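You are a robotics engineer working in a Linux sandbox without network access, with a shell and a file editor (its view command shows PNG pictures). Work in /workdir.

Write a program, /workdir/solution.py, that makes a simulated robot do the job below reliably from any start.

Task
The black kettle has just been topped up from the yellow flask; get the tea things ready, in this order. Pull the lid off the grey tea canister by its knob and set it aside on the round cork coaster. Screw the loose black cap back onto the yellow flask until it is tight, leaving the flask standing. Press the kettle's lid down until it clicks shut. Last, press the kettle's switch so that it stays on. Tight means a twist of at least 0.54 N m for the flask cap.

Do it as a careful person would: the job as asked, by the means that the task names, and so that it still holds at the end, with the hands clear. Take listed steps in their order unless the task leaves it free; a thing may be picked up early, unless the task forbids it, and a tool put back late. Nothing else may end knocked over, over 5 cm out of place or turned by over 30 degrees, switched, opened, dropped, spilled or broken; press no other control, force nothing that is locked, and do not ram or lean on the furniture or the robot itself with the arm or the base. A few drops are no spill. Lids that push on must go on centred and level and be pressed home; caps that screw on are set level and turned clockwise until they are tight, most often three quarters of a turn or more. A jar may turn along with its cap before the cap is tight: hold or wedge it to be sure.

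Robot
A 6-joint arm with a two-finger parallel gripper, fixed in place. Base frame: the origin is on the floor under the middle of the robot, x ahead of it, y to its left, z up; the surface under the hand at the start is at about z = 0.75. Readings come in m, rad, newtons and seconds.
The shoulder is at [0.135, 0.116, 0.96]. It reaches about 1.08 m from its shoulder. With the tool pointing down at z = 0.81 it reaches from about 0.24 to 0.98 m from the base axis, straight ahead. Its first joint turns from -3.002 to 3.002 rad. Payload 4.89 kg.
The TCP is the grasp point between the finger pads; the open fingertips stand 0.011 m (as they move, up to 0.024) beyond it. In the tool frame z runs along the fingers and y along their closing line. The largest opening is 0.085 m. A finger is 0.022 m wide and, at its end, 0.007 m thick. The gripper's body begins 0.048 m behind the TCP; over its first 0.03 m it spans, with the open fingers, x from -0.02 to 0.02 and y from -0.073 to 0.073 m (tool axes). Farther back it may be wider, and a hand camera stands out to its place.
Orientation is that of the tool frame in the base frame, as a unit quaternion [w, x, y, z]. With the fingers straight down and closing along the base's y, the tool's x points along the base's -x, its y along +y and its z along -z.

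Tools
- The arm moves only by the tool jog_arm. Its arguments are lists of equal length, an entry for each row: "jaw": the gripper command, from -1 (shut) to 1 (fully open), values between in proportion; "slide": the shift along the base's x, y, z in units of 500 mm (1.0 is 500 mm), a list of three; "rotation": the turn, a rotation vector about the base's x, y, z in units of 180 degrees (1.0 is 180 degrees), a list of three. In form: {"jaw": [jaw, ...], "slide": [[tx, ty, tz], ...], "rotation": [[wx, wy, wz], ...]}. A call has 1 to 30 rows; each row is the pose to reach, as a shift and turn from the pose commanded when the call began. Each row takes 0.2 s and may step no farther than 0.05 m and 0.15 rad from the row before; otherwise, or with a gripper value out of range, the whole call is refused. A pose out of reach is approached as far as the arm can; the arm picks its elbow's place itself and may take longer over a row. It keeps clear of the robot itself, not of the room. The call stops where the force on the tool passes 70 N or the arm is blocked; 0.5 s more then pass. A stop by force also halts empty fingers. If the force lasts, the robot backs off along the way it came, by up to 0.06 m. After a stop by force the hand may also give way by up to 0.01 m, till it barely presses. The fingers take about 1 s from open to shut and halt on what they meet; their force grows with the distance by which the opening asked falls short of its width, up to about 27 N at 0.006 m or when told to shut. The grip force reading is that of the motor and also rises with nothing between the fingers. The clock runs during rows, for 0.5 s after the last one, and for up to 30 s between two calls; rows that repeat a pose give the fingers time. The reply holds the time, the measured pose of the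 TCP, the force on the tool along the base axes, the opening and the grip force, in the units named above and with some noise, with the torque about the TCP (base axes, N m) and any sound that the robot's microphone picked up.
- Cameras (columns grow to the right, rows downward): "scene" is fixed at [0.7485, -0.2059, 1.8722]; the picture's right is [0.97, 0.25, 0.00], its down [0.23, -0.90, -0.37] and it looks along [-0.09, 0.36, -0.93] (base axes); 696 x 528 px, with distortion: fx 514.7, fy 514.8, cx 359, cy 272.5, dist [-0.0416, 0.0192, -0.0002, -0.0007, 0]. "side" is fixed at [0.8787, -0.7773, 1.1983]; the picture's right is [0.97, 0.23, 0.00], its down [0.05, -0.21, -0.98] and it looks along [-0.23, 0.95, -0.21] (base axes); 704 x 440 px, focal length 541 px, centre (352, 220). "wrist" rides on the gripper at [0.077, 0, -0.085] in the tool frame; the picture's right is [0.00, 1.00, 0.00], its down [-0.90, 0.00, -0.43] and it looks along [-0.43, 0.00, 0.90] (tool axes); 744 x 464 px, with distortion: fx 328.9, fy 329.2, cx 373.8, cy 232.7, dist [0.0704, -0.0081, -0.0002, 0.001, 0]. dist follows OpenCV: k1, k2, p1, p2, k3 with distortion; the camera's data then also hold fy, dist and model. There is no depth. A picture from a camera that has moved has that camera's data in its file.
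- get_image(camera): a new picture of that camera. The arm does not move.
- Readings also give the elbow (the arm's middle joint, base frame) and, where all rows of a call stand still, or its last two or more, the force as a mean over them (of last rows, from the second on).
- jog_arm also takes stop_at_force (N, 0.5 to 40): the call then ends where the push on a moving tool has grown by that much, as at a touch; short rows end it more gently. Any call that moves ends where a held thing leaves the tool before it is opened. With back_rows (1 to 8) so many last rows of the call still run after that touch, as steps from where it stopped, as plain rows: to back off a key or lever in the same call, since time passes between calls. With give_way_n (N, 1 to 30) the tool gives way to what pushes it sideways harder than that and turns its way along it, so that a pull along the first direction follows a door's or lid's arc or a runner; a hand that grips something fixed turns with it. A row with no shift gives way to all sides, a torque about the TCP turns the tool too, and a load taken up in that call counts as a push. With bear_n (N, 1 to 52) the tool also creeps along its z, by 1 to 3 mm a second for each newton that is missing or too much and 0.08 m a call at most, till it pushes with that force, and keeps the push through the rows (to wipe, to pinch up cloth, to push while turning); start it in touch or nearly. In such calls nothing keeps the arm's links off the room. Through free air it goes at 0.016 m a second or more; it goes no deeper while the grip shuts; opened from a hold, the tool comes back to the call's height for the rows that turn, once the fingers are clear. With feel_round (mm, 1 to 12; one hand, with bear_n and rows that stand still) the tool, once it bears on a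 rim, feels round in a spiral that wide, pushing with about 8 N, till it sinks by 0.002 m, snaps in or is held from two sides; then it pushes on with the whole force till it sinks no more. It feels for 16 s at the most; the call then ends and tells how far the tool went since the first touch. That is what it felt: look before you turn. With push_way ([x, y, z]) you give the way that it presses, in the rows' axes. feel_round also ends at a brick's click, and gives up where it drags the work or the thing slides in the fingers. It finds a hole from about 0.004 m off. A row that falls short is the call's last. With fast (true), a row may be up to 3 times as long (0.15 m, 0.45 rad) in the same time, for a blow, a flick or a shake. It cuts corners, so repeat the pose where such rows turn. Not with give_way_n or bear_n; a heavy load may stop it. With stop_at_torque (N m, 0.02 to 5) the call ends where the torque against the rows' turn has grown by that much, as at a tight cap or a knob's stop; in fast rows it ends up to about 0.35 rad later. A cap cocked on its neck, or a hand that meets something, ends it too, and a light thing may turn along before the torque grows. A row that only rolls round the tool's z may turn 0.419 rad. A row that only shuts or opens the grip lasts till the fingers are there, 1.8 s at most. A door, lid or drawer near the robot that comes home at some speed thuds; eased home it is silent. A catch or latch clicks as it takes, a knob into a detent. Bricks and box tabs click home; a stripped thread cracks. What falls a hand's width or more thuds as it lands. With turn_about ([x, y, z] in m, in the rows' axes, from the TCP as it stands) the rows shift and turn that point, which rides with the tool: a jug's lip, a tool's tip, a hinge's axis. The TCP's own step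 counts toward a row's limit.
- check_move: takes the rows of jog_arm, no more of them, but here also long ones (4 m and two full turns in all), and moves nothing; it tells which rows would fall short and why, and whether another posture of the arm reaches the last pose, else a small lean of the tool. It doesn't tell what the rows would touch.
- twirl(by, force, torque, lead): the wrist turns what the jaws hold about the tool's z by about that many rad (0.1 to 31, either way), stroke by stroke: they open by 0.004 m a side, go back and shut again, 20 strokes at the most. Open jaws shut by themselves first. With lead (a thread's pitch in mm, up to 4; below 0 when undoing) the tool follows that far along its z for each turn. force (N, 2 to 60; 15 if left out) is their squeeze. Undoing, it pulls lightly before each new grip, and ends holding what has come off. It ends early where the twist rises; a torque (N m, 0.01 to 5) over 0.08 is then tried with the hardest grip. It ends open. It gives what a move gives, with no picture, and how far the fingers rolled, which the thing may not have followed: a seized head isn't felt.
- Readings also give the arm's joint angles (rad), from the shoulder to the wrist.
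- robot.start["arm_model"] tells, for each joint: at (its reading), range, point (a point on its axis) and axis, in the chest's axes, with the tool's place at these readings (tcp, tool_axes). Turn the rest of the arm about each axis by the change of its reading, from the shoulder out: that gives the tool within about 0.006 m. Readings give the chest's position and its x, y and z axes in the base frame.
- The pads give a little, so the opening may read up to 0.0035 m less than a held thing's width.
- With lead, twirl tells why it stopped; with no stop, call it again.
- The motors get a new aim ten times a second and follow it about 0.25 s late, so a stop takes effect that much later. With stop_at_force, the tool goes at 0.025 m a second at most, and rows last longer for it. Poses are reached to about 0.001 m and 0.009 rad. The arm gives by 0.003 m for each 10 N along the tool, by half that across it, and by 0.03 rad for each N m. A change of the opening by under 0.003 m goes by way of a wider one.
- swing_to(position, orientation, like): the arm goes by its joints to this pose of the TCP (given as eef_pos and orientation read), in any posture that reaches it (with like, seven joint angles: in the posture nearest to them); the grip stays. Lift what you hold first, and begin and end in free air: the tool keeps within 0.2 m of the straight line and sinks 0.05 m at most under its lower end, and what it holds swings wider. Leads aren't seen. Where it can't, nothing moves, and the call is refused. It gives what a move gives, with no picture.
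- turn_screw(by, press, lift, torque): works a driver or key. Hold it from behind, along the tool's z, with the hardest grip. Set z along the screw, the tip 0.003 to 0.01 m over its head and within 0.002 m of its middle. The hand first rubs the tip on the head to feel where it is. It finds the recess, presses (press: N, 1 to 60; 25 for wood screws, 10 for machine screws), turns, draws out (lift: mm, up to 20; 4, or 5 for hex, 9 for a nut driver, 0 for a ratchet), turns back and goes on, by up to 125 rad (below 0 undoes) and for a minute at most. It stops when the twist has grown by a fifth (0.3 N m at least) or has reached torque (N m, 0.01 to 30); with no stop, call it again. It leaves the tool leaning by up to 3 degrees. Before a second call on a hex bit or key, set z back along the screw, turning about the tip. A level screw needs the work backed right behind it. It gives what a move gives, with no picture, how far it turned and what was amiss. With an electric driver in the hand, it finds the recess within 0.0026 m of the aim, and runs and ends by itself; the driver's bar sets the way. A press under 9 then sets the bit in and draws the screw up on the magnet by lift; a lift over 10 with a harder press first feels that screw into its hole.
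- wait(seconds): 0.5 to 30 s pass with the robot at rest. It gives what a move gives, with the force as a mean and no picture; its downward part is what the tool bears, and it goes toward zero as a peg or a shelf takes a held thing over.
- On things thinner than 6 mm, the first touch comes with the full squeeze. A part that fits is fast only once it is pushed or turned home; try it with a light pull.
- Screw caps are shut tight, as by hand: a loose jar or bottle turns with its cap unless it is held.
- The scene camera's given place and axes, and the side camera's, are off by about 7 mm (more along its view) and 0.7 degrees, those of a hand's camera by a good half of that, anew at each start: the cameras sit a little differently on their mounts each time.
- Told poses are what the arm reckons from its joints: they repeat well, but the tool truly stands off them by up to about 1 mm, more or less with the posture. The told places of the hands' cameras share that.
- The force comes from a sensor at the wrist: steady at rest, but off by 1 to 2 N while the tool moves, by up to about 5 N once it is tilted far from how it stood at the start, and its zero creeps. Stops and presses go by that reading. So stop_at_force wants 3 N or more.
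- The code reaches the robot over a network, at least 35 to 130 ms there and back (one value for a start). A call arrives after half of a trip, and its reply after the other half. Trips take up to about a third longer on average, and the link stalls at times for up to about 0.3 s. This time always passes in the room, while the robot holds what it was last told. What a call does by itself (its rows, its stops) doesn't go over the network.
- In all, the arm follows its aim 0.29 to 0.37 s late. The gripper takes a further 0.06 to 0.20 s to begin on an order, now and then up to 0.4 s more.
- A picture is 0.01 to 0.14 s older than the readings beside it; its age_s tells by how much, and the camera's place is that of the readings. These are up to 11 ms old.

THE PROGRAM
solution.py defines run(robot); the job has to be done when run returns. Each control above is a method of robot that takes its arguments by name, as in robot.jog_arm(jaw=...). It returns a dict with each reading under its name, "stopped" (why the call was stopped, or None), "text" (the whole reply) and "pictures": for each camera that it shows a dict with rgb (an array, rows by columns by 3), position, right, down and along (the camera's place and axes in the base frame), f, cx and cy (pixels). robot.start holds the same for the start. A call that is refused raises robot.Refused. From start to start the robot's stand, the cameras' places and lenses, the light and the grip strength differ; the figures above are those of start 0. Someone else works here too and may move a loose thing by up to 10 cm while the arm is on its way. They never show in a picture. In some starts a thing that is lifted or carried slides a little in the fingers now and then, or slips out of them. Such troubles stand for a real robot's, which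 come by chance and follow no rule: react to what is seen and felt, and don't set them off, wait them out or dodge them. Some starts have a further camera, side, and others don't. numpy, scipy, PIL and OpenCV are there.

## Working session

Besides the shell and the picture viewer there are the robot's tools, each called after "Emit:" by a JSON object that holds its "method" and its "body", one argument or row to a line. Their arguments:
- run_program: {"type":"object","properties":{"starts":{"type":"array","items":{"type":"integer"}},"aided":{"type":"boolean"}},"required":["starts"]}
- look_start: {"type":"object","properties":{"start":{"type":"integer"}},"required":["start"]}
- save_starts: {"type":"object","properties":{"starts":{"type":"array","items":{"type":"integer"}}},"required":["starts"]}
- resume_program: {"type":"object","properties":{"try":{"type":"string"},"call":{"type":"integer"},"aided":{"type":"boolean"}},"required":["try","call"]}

Start 0 reads:
time: 0.0
eef_pos: [0.4634, -0.1009, 1.275]
orientation: [-0.001, 0.0, 1.0, 0.0]
contact_force: [0.0, 0.0, 0.0]
moment: [0.0, 0.0, 0.0]
finger_gap: 0.0851
gripper_force: 0.0
joint angles: [-0.572, -0.173, 0.0, 1.382, 1.21, 1.571, -0.572]
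elbow: [0.0029, 0.045, 1.3792]
chest position: [-0.0, 0.0001, 0.9601]
chest axes: [[1.0, -0.0002, 0.0], [0.0002, 1.0, 0.0], [0.0, 0.0, 1.0]]
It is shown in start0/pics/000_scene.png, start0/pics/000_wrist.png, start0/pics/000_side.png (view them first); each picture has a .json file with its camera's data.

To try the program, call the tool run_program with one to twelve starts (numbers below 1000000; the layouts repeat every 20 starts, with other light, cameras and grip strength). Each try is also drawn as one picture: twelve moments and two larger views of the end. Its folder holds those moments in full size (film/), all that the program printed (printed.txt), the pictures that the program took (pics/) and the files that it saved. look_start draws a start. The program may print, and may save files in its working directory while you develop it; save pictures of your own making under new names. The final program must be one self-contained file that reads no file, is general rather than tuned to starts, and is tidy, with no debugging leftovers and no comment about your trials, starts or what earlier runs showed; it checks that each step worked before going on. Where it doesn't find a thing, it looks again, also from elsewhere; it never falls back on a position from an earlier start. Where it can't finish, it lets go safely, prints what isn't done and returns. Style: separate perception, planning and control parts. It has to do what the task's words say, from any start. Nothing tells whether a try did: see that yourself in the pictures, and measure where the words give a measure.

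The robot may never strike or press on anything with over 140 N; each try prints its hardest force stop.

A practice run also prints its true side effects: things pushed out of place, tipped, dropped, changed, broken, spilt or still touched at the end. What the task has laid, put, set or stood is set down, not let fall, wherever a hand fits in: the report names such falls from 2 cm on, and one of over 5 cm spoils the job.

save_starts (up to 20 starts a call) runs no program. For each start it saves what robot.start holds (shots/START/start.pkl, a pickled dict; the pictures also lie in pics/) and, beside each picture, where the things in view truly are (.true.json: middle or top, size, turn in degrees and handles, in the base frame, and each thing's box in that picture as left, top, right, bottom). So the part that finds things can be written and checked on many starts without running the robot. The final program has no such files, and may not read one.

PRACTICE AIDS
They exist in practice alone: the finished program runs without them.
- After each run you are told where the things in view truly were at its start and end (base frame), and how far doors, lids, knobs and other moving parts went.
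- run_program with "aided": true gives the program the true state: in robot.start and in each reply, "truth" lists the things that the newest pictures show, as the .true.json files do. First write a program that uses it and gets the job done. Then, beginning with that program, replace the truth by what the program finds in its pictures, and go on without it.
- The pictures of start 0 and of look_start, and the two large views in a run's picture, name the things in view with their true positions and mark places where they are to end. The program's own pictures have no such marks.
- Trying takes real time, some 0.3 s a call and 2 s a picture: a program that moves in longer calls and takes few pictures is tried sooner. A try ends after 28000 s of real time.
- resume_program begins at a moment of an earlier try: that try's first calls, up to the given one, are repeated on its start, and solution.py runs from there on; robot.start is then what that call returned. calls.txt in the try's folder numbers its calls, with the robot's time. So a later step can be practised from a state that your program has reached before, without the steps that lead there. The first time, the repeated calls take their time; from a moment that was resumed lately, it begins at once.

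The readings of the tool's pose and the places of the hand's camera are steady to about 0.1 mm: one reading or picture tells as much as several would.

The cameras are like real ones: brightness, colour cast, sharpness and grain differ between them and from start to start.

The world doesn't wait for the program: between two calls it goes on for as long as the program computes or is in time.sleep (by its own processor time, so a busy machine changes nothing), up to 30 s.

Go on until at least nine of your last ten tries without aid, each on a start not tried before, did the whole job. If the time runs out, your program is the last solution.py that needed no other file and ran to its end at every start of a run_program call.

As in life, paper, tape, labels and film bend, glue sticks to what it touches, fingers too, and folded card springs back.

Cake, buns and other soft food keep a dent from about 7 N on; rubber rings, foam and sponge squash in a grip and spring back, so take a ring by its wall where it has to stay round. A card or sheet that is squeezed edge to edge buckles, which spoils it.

```bash
cd /workdir; ls -laR . | head -50; for f in start0/pics/*.json; do echo $f; cat $f; echo; done; python3 -V; nproc; free -g; pip list 2>/dev/null
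```

```text
.:
total 16
drwxr-xr-x  4 agent agent 4096 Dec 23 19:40 .
drwxr-xr-x 22 root  root  4096 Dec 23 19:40 ..
drwxr-xr-x  2 agent agent 4096 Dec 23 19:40 pics
drwxr-xr-x  3 agent agent 4096 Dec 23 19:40 start0

./pics:
total 8
drwxr-xr-x 2 agent agent 4096 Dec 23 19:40 .
drwxr-xr-x 4 agent agent 4096 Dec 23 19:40 ..

./start0:
total 12
drwxr-xr-x 3 agent agent 4096 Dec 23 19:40 .
drwxr-xr-x 4 agent agent 4096 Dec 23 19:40 ..
drwxr-xr-x 2 agent agent 4096 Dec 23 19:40 pics

./start0/pics:
total 1224
drwxr-xr-x 2 agent agent   4096 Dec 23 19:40 .
drwxr-xr-x 3 agent agent   4096 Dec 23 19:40 ..
-rw-r--r-- 1 agent agent    276 Jan  1  1970 000_scene.json
-rw-r--r-- 1 agent agent 470767 Jan  1  1970 000_scene.png
-rw-r--r-- 1 agent agent    196 Jan  1  1970 000_side.json
-rw-r--r-- 1 agent agent 396237 Jan  1  1970 000_side.png
-rw-r--r-- 1 agent agent    276 Jan  1  1970 000_wrist.json
-rw-r--r-- 1 agent agent 364336 Jan  1  1970 000_wrist.png
start0/pics/000_scene.json
{"position": [0.7485, -0.2059, 1.8722], "right": [0.9689, 0.2475, 0.0], "down": [0.2297, -0.899, -0.373], "along": [-0.0923, 0.3614, -0.9278], "f": 514.7, "cx": 359.0, "cy": 272.5, "fy": 514.8, "dist": [-0.0416, 0.0192, -0.0002, -0.0007, 0], "model": "radial", "age_s": 0.029}
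start0/pics/000_side.json
{"position": [0.8787, -0.7773, 1.1983], "right": [0.9727, 0.2321, 0.0], "down": [0.0498, -0.2088, -0.9767], "along": [-0.2267, 0.95, -0.2147], "f": 540.7, "cx": 352.0, "cy": 220.0, "age_s": 0.028}
start0/pics/000_wrist.json
{"position": [0.3864, -0.1014, 1.3594], "right": [0.0011, 1.0, -0.0001], "down": [0.9031, -0.0009, 0.4294], "along": [0.4294, -0.0005, -0.9031], "f": 328.9, "cx": 373.8, "cy": 232.7, "fy": 329.2, "dist": [0.0704, -0.0081, -0.0002, 0.001, 0], "model": "radial", "age_s": 0.042}
Python 3.13.15
2
               total        used        free      shared  buff/cache   available
Mem:               3           0           3           0           0           3
Swap:              0           0           0
```

View /workdir/start0/pics/000_scene.png

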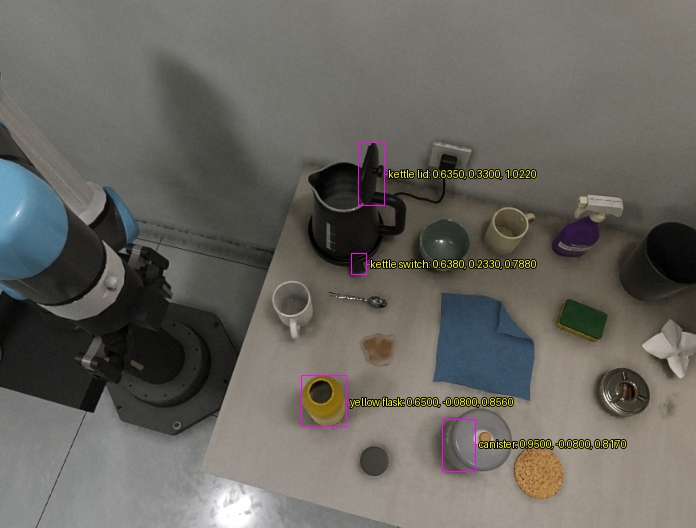

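View /workdir/start0/pics/000_wrist.png

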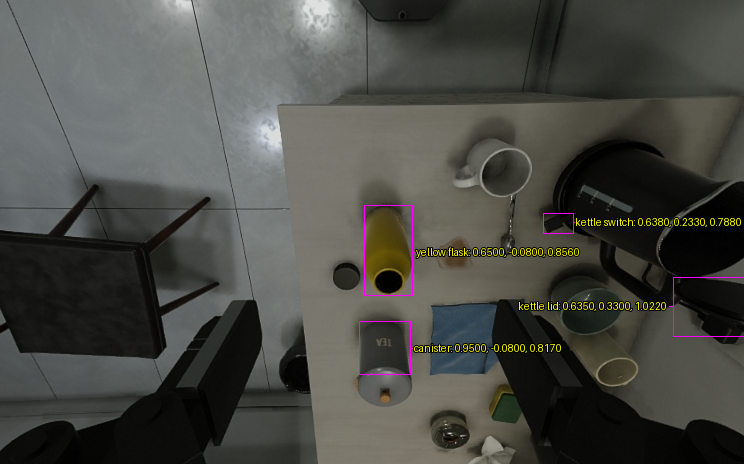

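View /workdir/start0/pics/000_side.png

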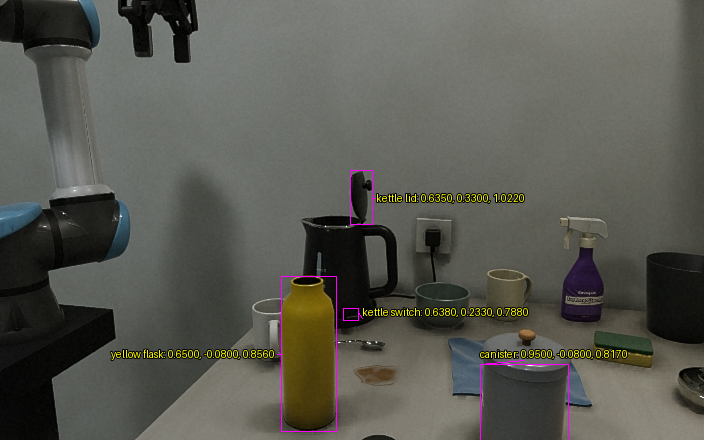

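Emit:
{"method": "save_starts", "body": {
  "starts": [0,1,2,3,4,5,6,7,8,9,10,11,12,13,14,15,16,17,18,19]
}}

```text
shots/0: start.pkl, pics/000_scene.true.json, pics/000_wrist.true.json, pics/000_side.true.json
shots/1: start.pkl, pics/000_scene.true.json, pics/000_wrist.true.json, pics/000_side.true.json
shots/2: start.pkl, pics/000_scene.true.json, pics/000_wrist.true.json, pics/000_side.true.json
shots/3: start.pkl, pics/000_scene.true.json, pics/000_wrist.true.json, pics/000_side.true.json
shots/4: start.pkl, pics/000_scene.true.json, pics/000_wrist.true.json, pics/000_side.true.json
shots/5: start.pkl, pics/000_scene.true.json, pics/000_wrist.true.json, pics/000_side.true.json
shots/6: start.pkl, pics/000_scene.true.json, pics/000_wrist.true.json, pics/000_side.true.json
shots/7: start.pkl, pics/000_scene.true.json, pics/000_wrist.true.json, pics/000_side.true.json
shots/8: start.pkl, pics/000_scene.true.json, pics/000_wrist.true.json, pics/000_side.true.json
shots/9: start.pkl, pics/000_scene.true.json, pics/000_wrist.true.json, pics/000_side.true.json
shots/10: start.pkl, pics/000_scene.true.json, pics/000_wrist.true.json, pics/000_side.true.json
shots/11: start.pkl, pics/000_scene.true.json, pics/000_wrist.true.json, pics/000_side.true.json
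shots/12: start.pkl, pics/000_scene.true.json, pics/000_wrist.true.json, pics/000_side.true.json
shots/13: start.pkl, pics/000_scene.true.json, pics/000_wrist.true.json, pics/000_side.true.json
shots/14: start.pkl, pics/000_scene.true.json, pics/000_wrist.true.json, pics/000_side.true.json
shots/15: start.pkl, pics/000_scene.true.json, pics/000_wrist.true.json, pics/000_side.true.json
shots/16: start.pkl, pics/000_scene.true.json, pics/000_wrist.true.json, pics/000_side.true.json
shots/17: start.pkl, pics/000_scene.true.json, pics/000_wrist.true.json, pics/000_side.true.json
shots/18: start.pkl, pics/000_scene.true.json, pics/000_wrist.true.json, pics/000_side.true.json
shots/19: start.pkl, pics/000_scene.true.json, pics/000_wrist.true.json, pics/000_side.true.json
```

```bash
cd /workdir; ls -R shots | head -40; python3 -c "
import numpy, scipy, cv2, PIL; print(numpy.__version__, scipy.__version__, cv2.__version__, PIL.__version__)"; python3 -c "import matplotlib" ; python3 -c "import sklearn"; python3 -c "import torch"; which gcc g++ cc
```

```text
shots:
0
1
10
11
12
13
14
15
16
17
18
19
2
3
4
5
6
7
8
9

shots/0:
pics
start.pkl

shots/0/pics:
000_scene.json
000_scene.png
000_scene.true.json
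000_side.json
000_side.png
000_side.true.json
000_wrist.json
000_wrist.png
000_wrist.true.json

shots/1:
pics
start.pkl
2.3.5 1.16.1 4.12.0 12.3.0Traceback (most recent call last):
  File "<string>", line 1, in <module>
    import matplotlib
ModuleNotFoundError: No module named 'matplotlib'
Traceback (most recent call last):
  File "<string>", line 1, in <module>
    import sklearn
ModuleNotFoundError: No module named 'sklearn'
Traceback (most recent call last):
  File "<string>", line 1, in <module>
    import torch
ModuleNotFoundError: No module named 'torch'
which: no gcc in (/usr/local/sbin:/usr/local/bin:/usr/sbin:/usr/bin:/sbin:/bin)
which: no g++ in (/usr/local/sbin:/usr/local/bin:/usr/sbin:/usr/bin:/sbin:/bin)
which: no cc in (/usr/local/sbin:/usr/local/bin:/usr/sbin:/usr/bin:/sbin:/bin)
```

```bash
cd /workdir; cat shots/0/pics/000_scene.true.json; echo; cat shots/0/pics/000_wrist.true.json; echo; python3 -c "
import pickle
s=pickle.load(open('shots/0/start.pkl','rb'))
for k,v in s.items():
    if k=='pictures':
        for c,p in v.items(): print(c,{a:(b if a!='rgb' else b.shape) for a,b in p.items()})
    else: print(k,repr(v))
"
```

```text
{"time_s": 0.0, "things": [{"name": "canister", "centre": [0.95, -0.08, 0.817], "size": [0.106, 0.106, 0.135], "yaw": -90.0, "tilt": 0, "foot_top_z": [0.75, 0.885], "box": [442, 419, 475, 471]}, {"name": "yellow flask", "centre": [0.65, -0.08, 0.856], "size": [0.076, 0.076, 0.212], "yaw": -90.0, "tilt": 0, "foot_top_z": [0.75, 0.962], "box": [301, 375, 346, 426]}, {"name": "kettle lid", "centre": [0.635, 0.33, 1.022], "handles": [[0.657, 0.33, 1.042]], "moves": "turns", "axis": [0.0, 1.0, 0.0], "pivot": [0.644, 0.33, 0.965], "now": 82.0, "shut_open": [0.0, 82.0], "box": [358, 142, 384, 205]}, {"name": "kettle switch", "centre":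 [0.638, 0.233, 0.788], "handles": [[0.64, 0.229, 0.792]], "moves": "turns", "axis": [0.87, 0.5, 0.0], "pivot": [0.618, 0.267, 0.788], "now": 0.0, "shut_open": [0.0, 14.0], "box": [351, 253, 366, 274]}]}
{"time_s": 0.0, "things": [{"name": "canister", "centre": [0.95, -0.08, 0.817], "size": [0.106, 0.106, 0.135], "yaw": -90.0, "tilt": 0, "foot_top_z": [0.75, 0.885], "box": [359, 321, 410, 374]}, {"name": "yellow flask", "centre": [0.65, -0.08, 0.856], "size": [0.076, 0.076, 0.212], "yaw": -90.0, "tilt": 0, "foot_top_z": [0.75, 0.962], "box": [364, 205, 412, 295]}, {"name": "kettle lid", "centre": [0.635, 0.33, 1.022], "handles": [[0.657, 0.33, 1.042]], "moves": "turns", "axis": [0.0, 1.0, 0.0], "pivot": [0.644, 0.33, 0.965], "now": 82.0, "shut_open": [0.0, 82.0], "box": [673, 277, 769, 336]}, {"name": "kettle switch", "centre": [0.638, 0.233, 0.788], "handles": [[0.64, 0.229, 0.792]], "moves": "turns", "axis": [0.87, 0.5, 0.0], "pivot": [0.618, 0.267, 0.788], "now": 0.0, "shut_open": [0.0, 14.0], "box": [543, 213, 573, 233]}]}
stopped None
text 'time: 0.0\neef_pos: [0.4634, -0.1009, 1.275]\norientation: [-0.001, 0.0, 1.0, 0.0]\ncontact_force: [0.0, 0.0, 0.0]\nmoment: [0.0, 0.0, 0.0]\nfinger_gap: 0.0851\ngripper_force: 0.0\njoint angles: [-0.572, -0.173, 0.0, 1.382, 1.21, 1.571, -0.572]\nelbow: [0.0029, 0.045, 1.3792]\nchest position: [-0.0, 0.0001, 0.9601]\nchest axes: [[1.0, -0.0002, 0.0], [0.0002, 1.0, 0.0], [0.0, 0.0, 1.0]]'
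time 0.0
eef_pos [0.4634, -0.1009, 1.275]
orientation [-0.001, 0.0, 1.0, 0.0]
contact_force [0.0, 0.0, 0.0]
moment [0.0, 0.0, 0.0]
finger_gap 0.0851
gripper_force 0.0
joint angles [-0.572, -0.173, 0.0, 1.382, 1.21, 1.571, -0.572]
elbow [0.0029, 0.045, 1.3792]
chest position [-0.0, 0.0001, 0.9601]
chest axes [[1.0, -0.0002, 0.0], [0.0002, 1.0, 0.0], [0.0, 0.0, 1.0]]
scene {'position': array([ 0.7485, -0.2059,  1.8722]), 'right': array([0.9689, 0.2475, 0.    ]), 'down': array([ 0.2297, -0.899 , -0.373 ]), 'along': array([-0.0923,  0.3614, -0.9278]), 'f': 514.7, 'cx': 359.0, 'cy': 272.5, 'fy': 514.8, 'dist': array([-0.0416,  0.0192, -0.0002, -0.0007,  0.    ]), 'model': 'radial', 'age_s': 0.029, 'rgb': (528, 696, 3)}
wrist {'position': array([ 0.3864, -0.1014,  1.3594]), 'right': array([ 1.1e-03,  1.0e+00, -1.0e-04]), 'down': array([ 9.031e-01, -9.000e-04,  4.294e-01]), 'along': array([ 4.294e-01, -5.000e-04, -9.031e-01]), 'f': 328.9, 'cx': 373.8, 'cy': 232.7, 'fy': 329.2, 'dist': array([ 0.0704, -0.0081, -0.0002,  0.001 ,  0.    ]), 'model': 'radial', 'age_s': 0.042, 'rgb': (464, 744, 3)}
side {'position': array([ 0.8787, -0.7773,  1.1983]), 'right': array([0.9727, 0.2321, 0.    ]), 'down': array([ 0.0498, -0.2088, -0.9767]), 'along': array([-0.2267,  0.95  , -0.2147]), 'f': 540.7, 'cx': 352.0, 'cy': 220.0, 'age_s': 0.028, 'rgb': (440, 704, 3)}
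arm_model {'at': [-0.57299, -0.17226, 0.0, 1.38265, 1.20934, 1.5708, -0.57317], 'range': [[-2.96706, 2.96706], [-1.65806, 1.95477], [0.0, 0.0], [0.03491, 2.86234], [-1.15192, 4.76475], [-2.96706, 2.96706], [-3.05433, 3.05433]], 'point': [[0.06, 0.0, 0.0], [0.1348, 0.116, 0.0], [0.1348, 0.116, 0.0], [0.0026, 0.0454, 0.4187], [0.3108, -0.1535, 0.557], [0.3797, -0.0468, 0.557], [0.4636, -0.1009, 0.4568]], 'axis': [[0.0, 0.0, 1.0], [0.5422, 0.8403, 0.0], [0.0, 0.0, 0.0], [0.5422, 0.8403, 0.0], [-0.5422, -0.8403, 0.0], [-0.8403, 0.5422, 0.001], [-0.0009, 0.0005, -1.0]], 'slides': [False, False, False, False, False, False, False], 'tcp': [0.4635, -0.1009, 0.3148], 'tool_axes': [[-1.0, -0.0001, 0.0009], [-0.0001, 1.0, 0.0005], [-0.0009, 0.0005, -1.0]]}
```

```bash
cd /workdir; mkdir -p dev; cat > dev/sheet.py <<'E'
import cv2, numpy as np, sys
def sheet(files, out, cols, w=None, labels=None):
    ims=[cv2.imread(f) if isinstance(f,str) else f for f in files]
    w=w or max(i.shape[1] for i in ims)
    ims=[cv2.resize(i,(w,int(i.shape[0]*w/i.shape[1])),interpolation=cv2.INTER_AREA if w<i.shape[1] else cv2.INTER_CUBIC) for i in ims]
    h=max(i.shape[0] for i in ims)
    rows=(len(ims)+cols-1)//cols
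    S=np.zeros((rows*h,cols*w,3),np.uint8)
    for k,i in enumerate(ims):
        r,c=divmod(k,cols); S[r*h:r*h+i.shape[0],c*w:c*w+w]=i
        if labels: cv2.putText(S,str(labels[k]),(c*w+4,r*h+18),0,0.6,(0,255,255),2)
    cv2.imwrite(out,S)
if __name__=='__main__':
    for cam in ['scene','wrist','side']:
        for b in range(0,20,6):
            ids=list(range(b,min(20,b+6)))
            sheet([f'shots/{i}/pics/000_{cam}.png' for i in ids],f'dev/{cam}_{b}.png',3,660,ids)
E
python3 dev/sheet.py; python3 -c "
import pickle,json
for i in range(20):
    s=pickle.load(open(f'shots/{i}/start.pkl','rb'))
    print(i,s['eef_pos'],s['orientation'],s['arm_model'].get('shoulder'),[ (c,p['rgb'].shape[:2],round(p['f']),p['position']) for c,p in s['pictures'].items() if c!='wrist'], s['pictures']['wrist']['rgb'].shape, s['pictures']['wrist']['f'])
"
```

```text
0 [0.4634, -0.1009, 1.275] [-0.001, 0.0, 1.0, 0.0] None [('scene', (528, 696), 515, array([ 0.7485, -0.2059,  1.8722])), ('side', (440, 704), 541, array([ 0.8787, -0.7773,  1.1983]))] (464, 744, 3) 328.9
1 [0.4917, -0.1167, 1.1922] [0.0, 0.0, 1.0, -0.001] None [('scene', (528, 696), 459, array([ 0.6857, -0.0992,  1.8948])), ('side', (440, 704), 589, array([ 0.13  , -0.6344,  1.3288]))] (464, 744, 3) 328.9
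2 [0.4455, -0.3402, 1.2319] [0.0, 0.0, 1.0, 0.0] None [('scene', (528, 696), 472, array([ 0.725 , -0.0593,  1.942 ])), ('side', (440, 704), 604, array([ 0.3655, -0.8926,  1.2714]))] (464, 744, 3) 328.9
3 [0.4581, 0.1236, 1.2677] [0.0, 0.0, 1.0, 0.0] None [('scene', (528, 696), 576, array([ 0.771 , -0.065 ,  2.2525])), ('side', (440, 704), 604, array([ 0.8723, -1.0657,  1.4572]))] (464, 744, 3) 328.9
4 [0.3936, 0.2754, 1.1989] [0.0, 0.0, 1.0, 0.0] None [('scene', (528, 696), 549, array([ 0.6862, -0.2127,  1.8728])), ('side', (440, 704), 595, array([ 0.3836, -0.7421,  1.2282]))] (464, 744, 3) 328.9
5 [0.538, -0.1576, 1.1879] [0.001, 0.001, 1.0, 0.0] None [('scene', (528, 696), 606, array([0.6904, 0.0555, 2.2617])), ('side', (440, 704), 604, array([ 0.12  , -0.6727,  1.1842]))] (464, 744, 3) 328.9
6 [0.5568, 0.0672, 1.184] [0.001, 0.0, 1.0, -0.001] None [('scene', (528, 696), 479, array([0.8833, 0.0585, 1.8682])), ('side', (440, 704), 598, array([ 0.0529, -0.611 ,  1.3629]))] (464, 744, 3) 328.9
7 [0.4674, 0.0812, 1.2556] [0.001, 0.0, 1.0, 0.0] None [('scene', (528, 696), 466, array([ 0.7011, -0.1813,  1.8791])), ('side', (440, 704), 483, array([ 0.9718, -0.6714,  1.3777]))] (464, 744, 3) 328.9
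8 [0.4781, 0.3054, 1.1989] [0.001, 0.0, 1.0, 0.0] None [('scene', (528, 696), 456, array([ 0.8088, -0.1453,  1.8826])), ('side', (440, 704), 578, array([ 0.2815, -0.6607,  1.3382]))] (464, 744, 3) 328.9
9 [0.5434, -0.1369, 1.2049] [0.0, 0.0, 1.0, 0.0] None [('scene', (528, 696), 450, array([ 0.7096, -0.1206,  1.8872])), ('side', (440, 704), 559, array([ 0.9243, -0.7279,  1.2085]))] (464, 744, 3) 328.9
10 [0.4413, -0.0117, 1.2319] [0.0, -0.001, 1.0, -0.001] None [('scene', (528, 696), 549, array([ 0.5818, -0.1684,  1.9016])), ('side', (440, 704), 604, array([ 0.3211, -0.7879,  1.2827]))] (464, 744, 3) 328.9
11 [0.3699, 0.2963, 1.2006] [0.0, 0.0, 1.0, 0.0] None [('scene', (528, 696), 396, array([ 0.7061, -0.0462,  1.9072])), ('side', (440, 704), 604, array([ 0.142 , -0.9644,  1.5033]))] (464, 744, 3) 328.9
12 [0.4133, -0.1879, 1.236] [-0.001, 0.001, 1.0, 0.0] None [('scene', (528, 696), 419, array([ 0.6446, -0.0563,  1.906 ])), ('side', (440, 704), 604, array([-0.0591, -0.9677,  1.2426]))] (464, 744, 3) 328.9
13 [0.4547, 0.1109, 1.2457] [0.0, 0.001, 1.0, 0.0] None [('scene', (528, 696), 437, array([0.6359, 0.0046, 1.9182])), ('side', (440, 704), 604, array([ 0.1628, -0.7175,  1.2884]))] (464, 744, 3) 328.9
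14 [0.2762, 0.3448, 1.2513] [0.0, 0.0, 1.0, 0.0] None [('scene', (528, 696), 565, array([ 0.6989, -0.1487,  2.2888])), ('side', (440, 704), 604, array([ 0.0853, -0.6405,  1.2948]))] (464, 744, 3) 328.9
15 [0.5131, 0.174, 1.2297] [0.0, 0.0, 1.0, 0.0] None [('scene', (528, 696), 450, array([ 0.6813, -0.1303,  1.9031])), ('side', (440, 704), 604, array([ 0.9908, -1.0941,  1.3663]))] (464, 744, 3) 328.9
16 [0.2962, 0.3146, 1.2774] [0.0, 0.001, 1.0, 0.0] None [('scene', (528, 696), 418, array([0.7202, 0.0076, 1.9475])), ('side', (440, 704), 531, array([ 0.941 , -0.7348,  1.3557]))] (464, 744, 3) 328.9
17 [0.4592, 0.337, 1.186] [0.0, 0.0, 1.0, 0.0] None [('scene', (528, 696), 446, array([ 0.7292, -0.1394,  1.885 ])), ('side', (440, 704), 547, array([ 0.8062, -0.769 ,  1.239 ]))] (464, 744, 3) 328.9
18 [0.4567, 0.128, 1.267] [0.0, 0.0, 1.0, 0.0] None [('scene', (528, 696), 634, array([0.7319, 0.0418, 2.2633])), ('side', (440, 704), 604, array([ 0.0247, -0.9458,  1.3948]))] (464, 744, 3) 328.9
19 [0.4091, 0.3476, 1.2082] [0.0, 0.001, 1.0, 0.001] None [('scene', (528, 696), 488, array([0.9721, 0.1275, 1.8421])), ('side', (440, 704), 604, array([ 1.0838, -1.0282,  1.3267]))] (464, 744, 3) 328.9
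```

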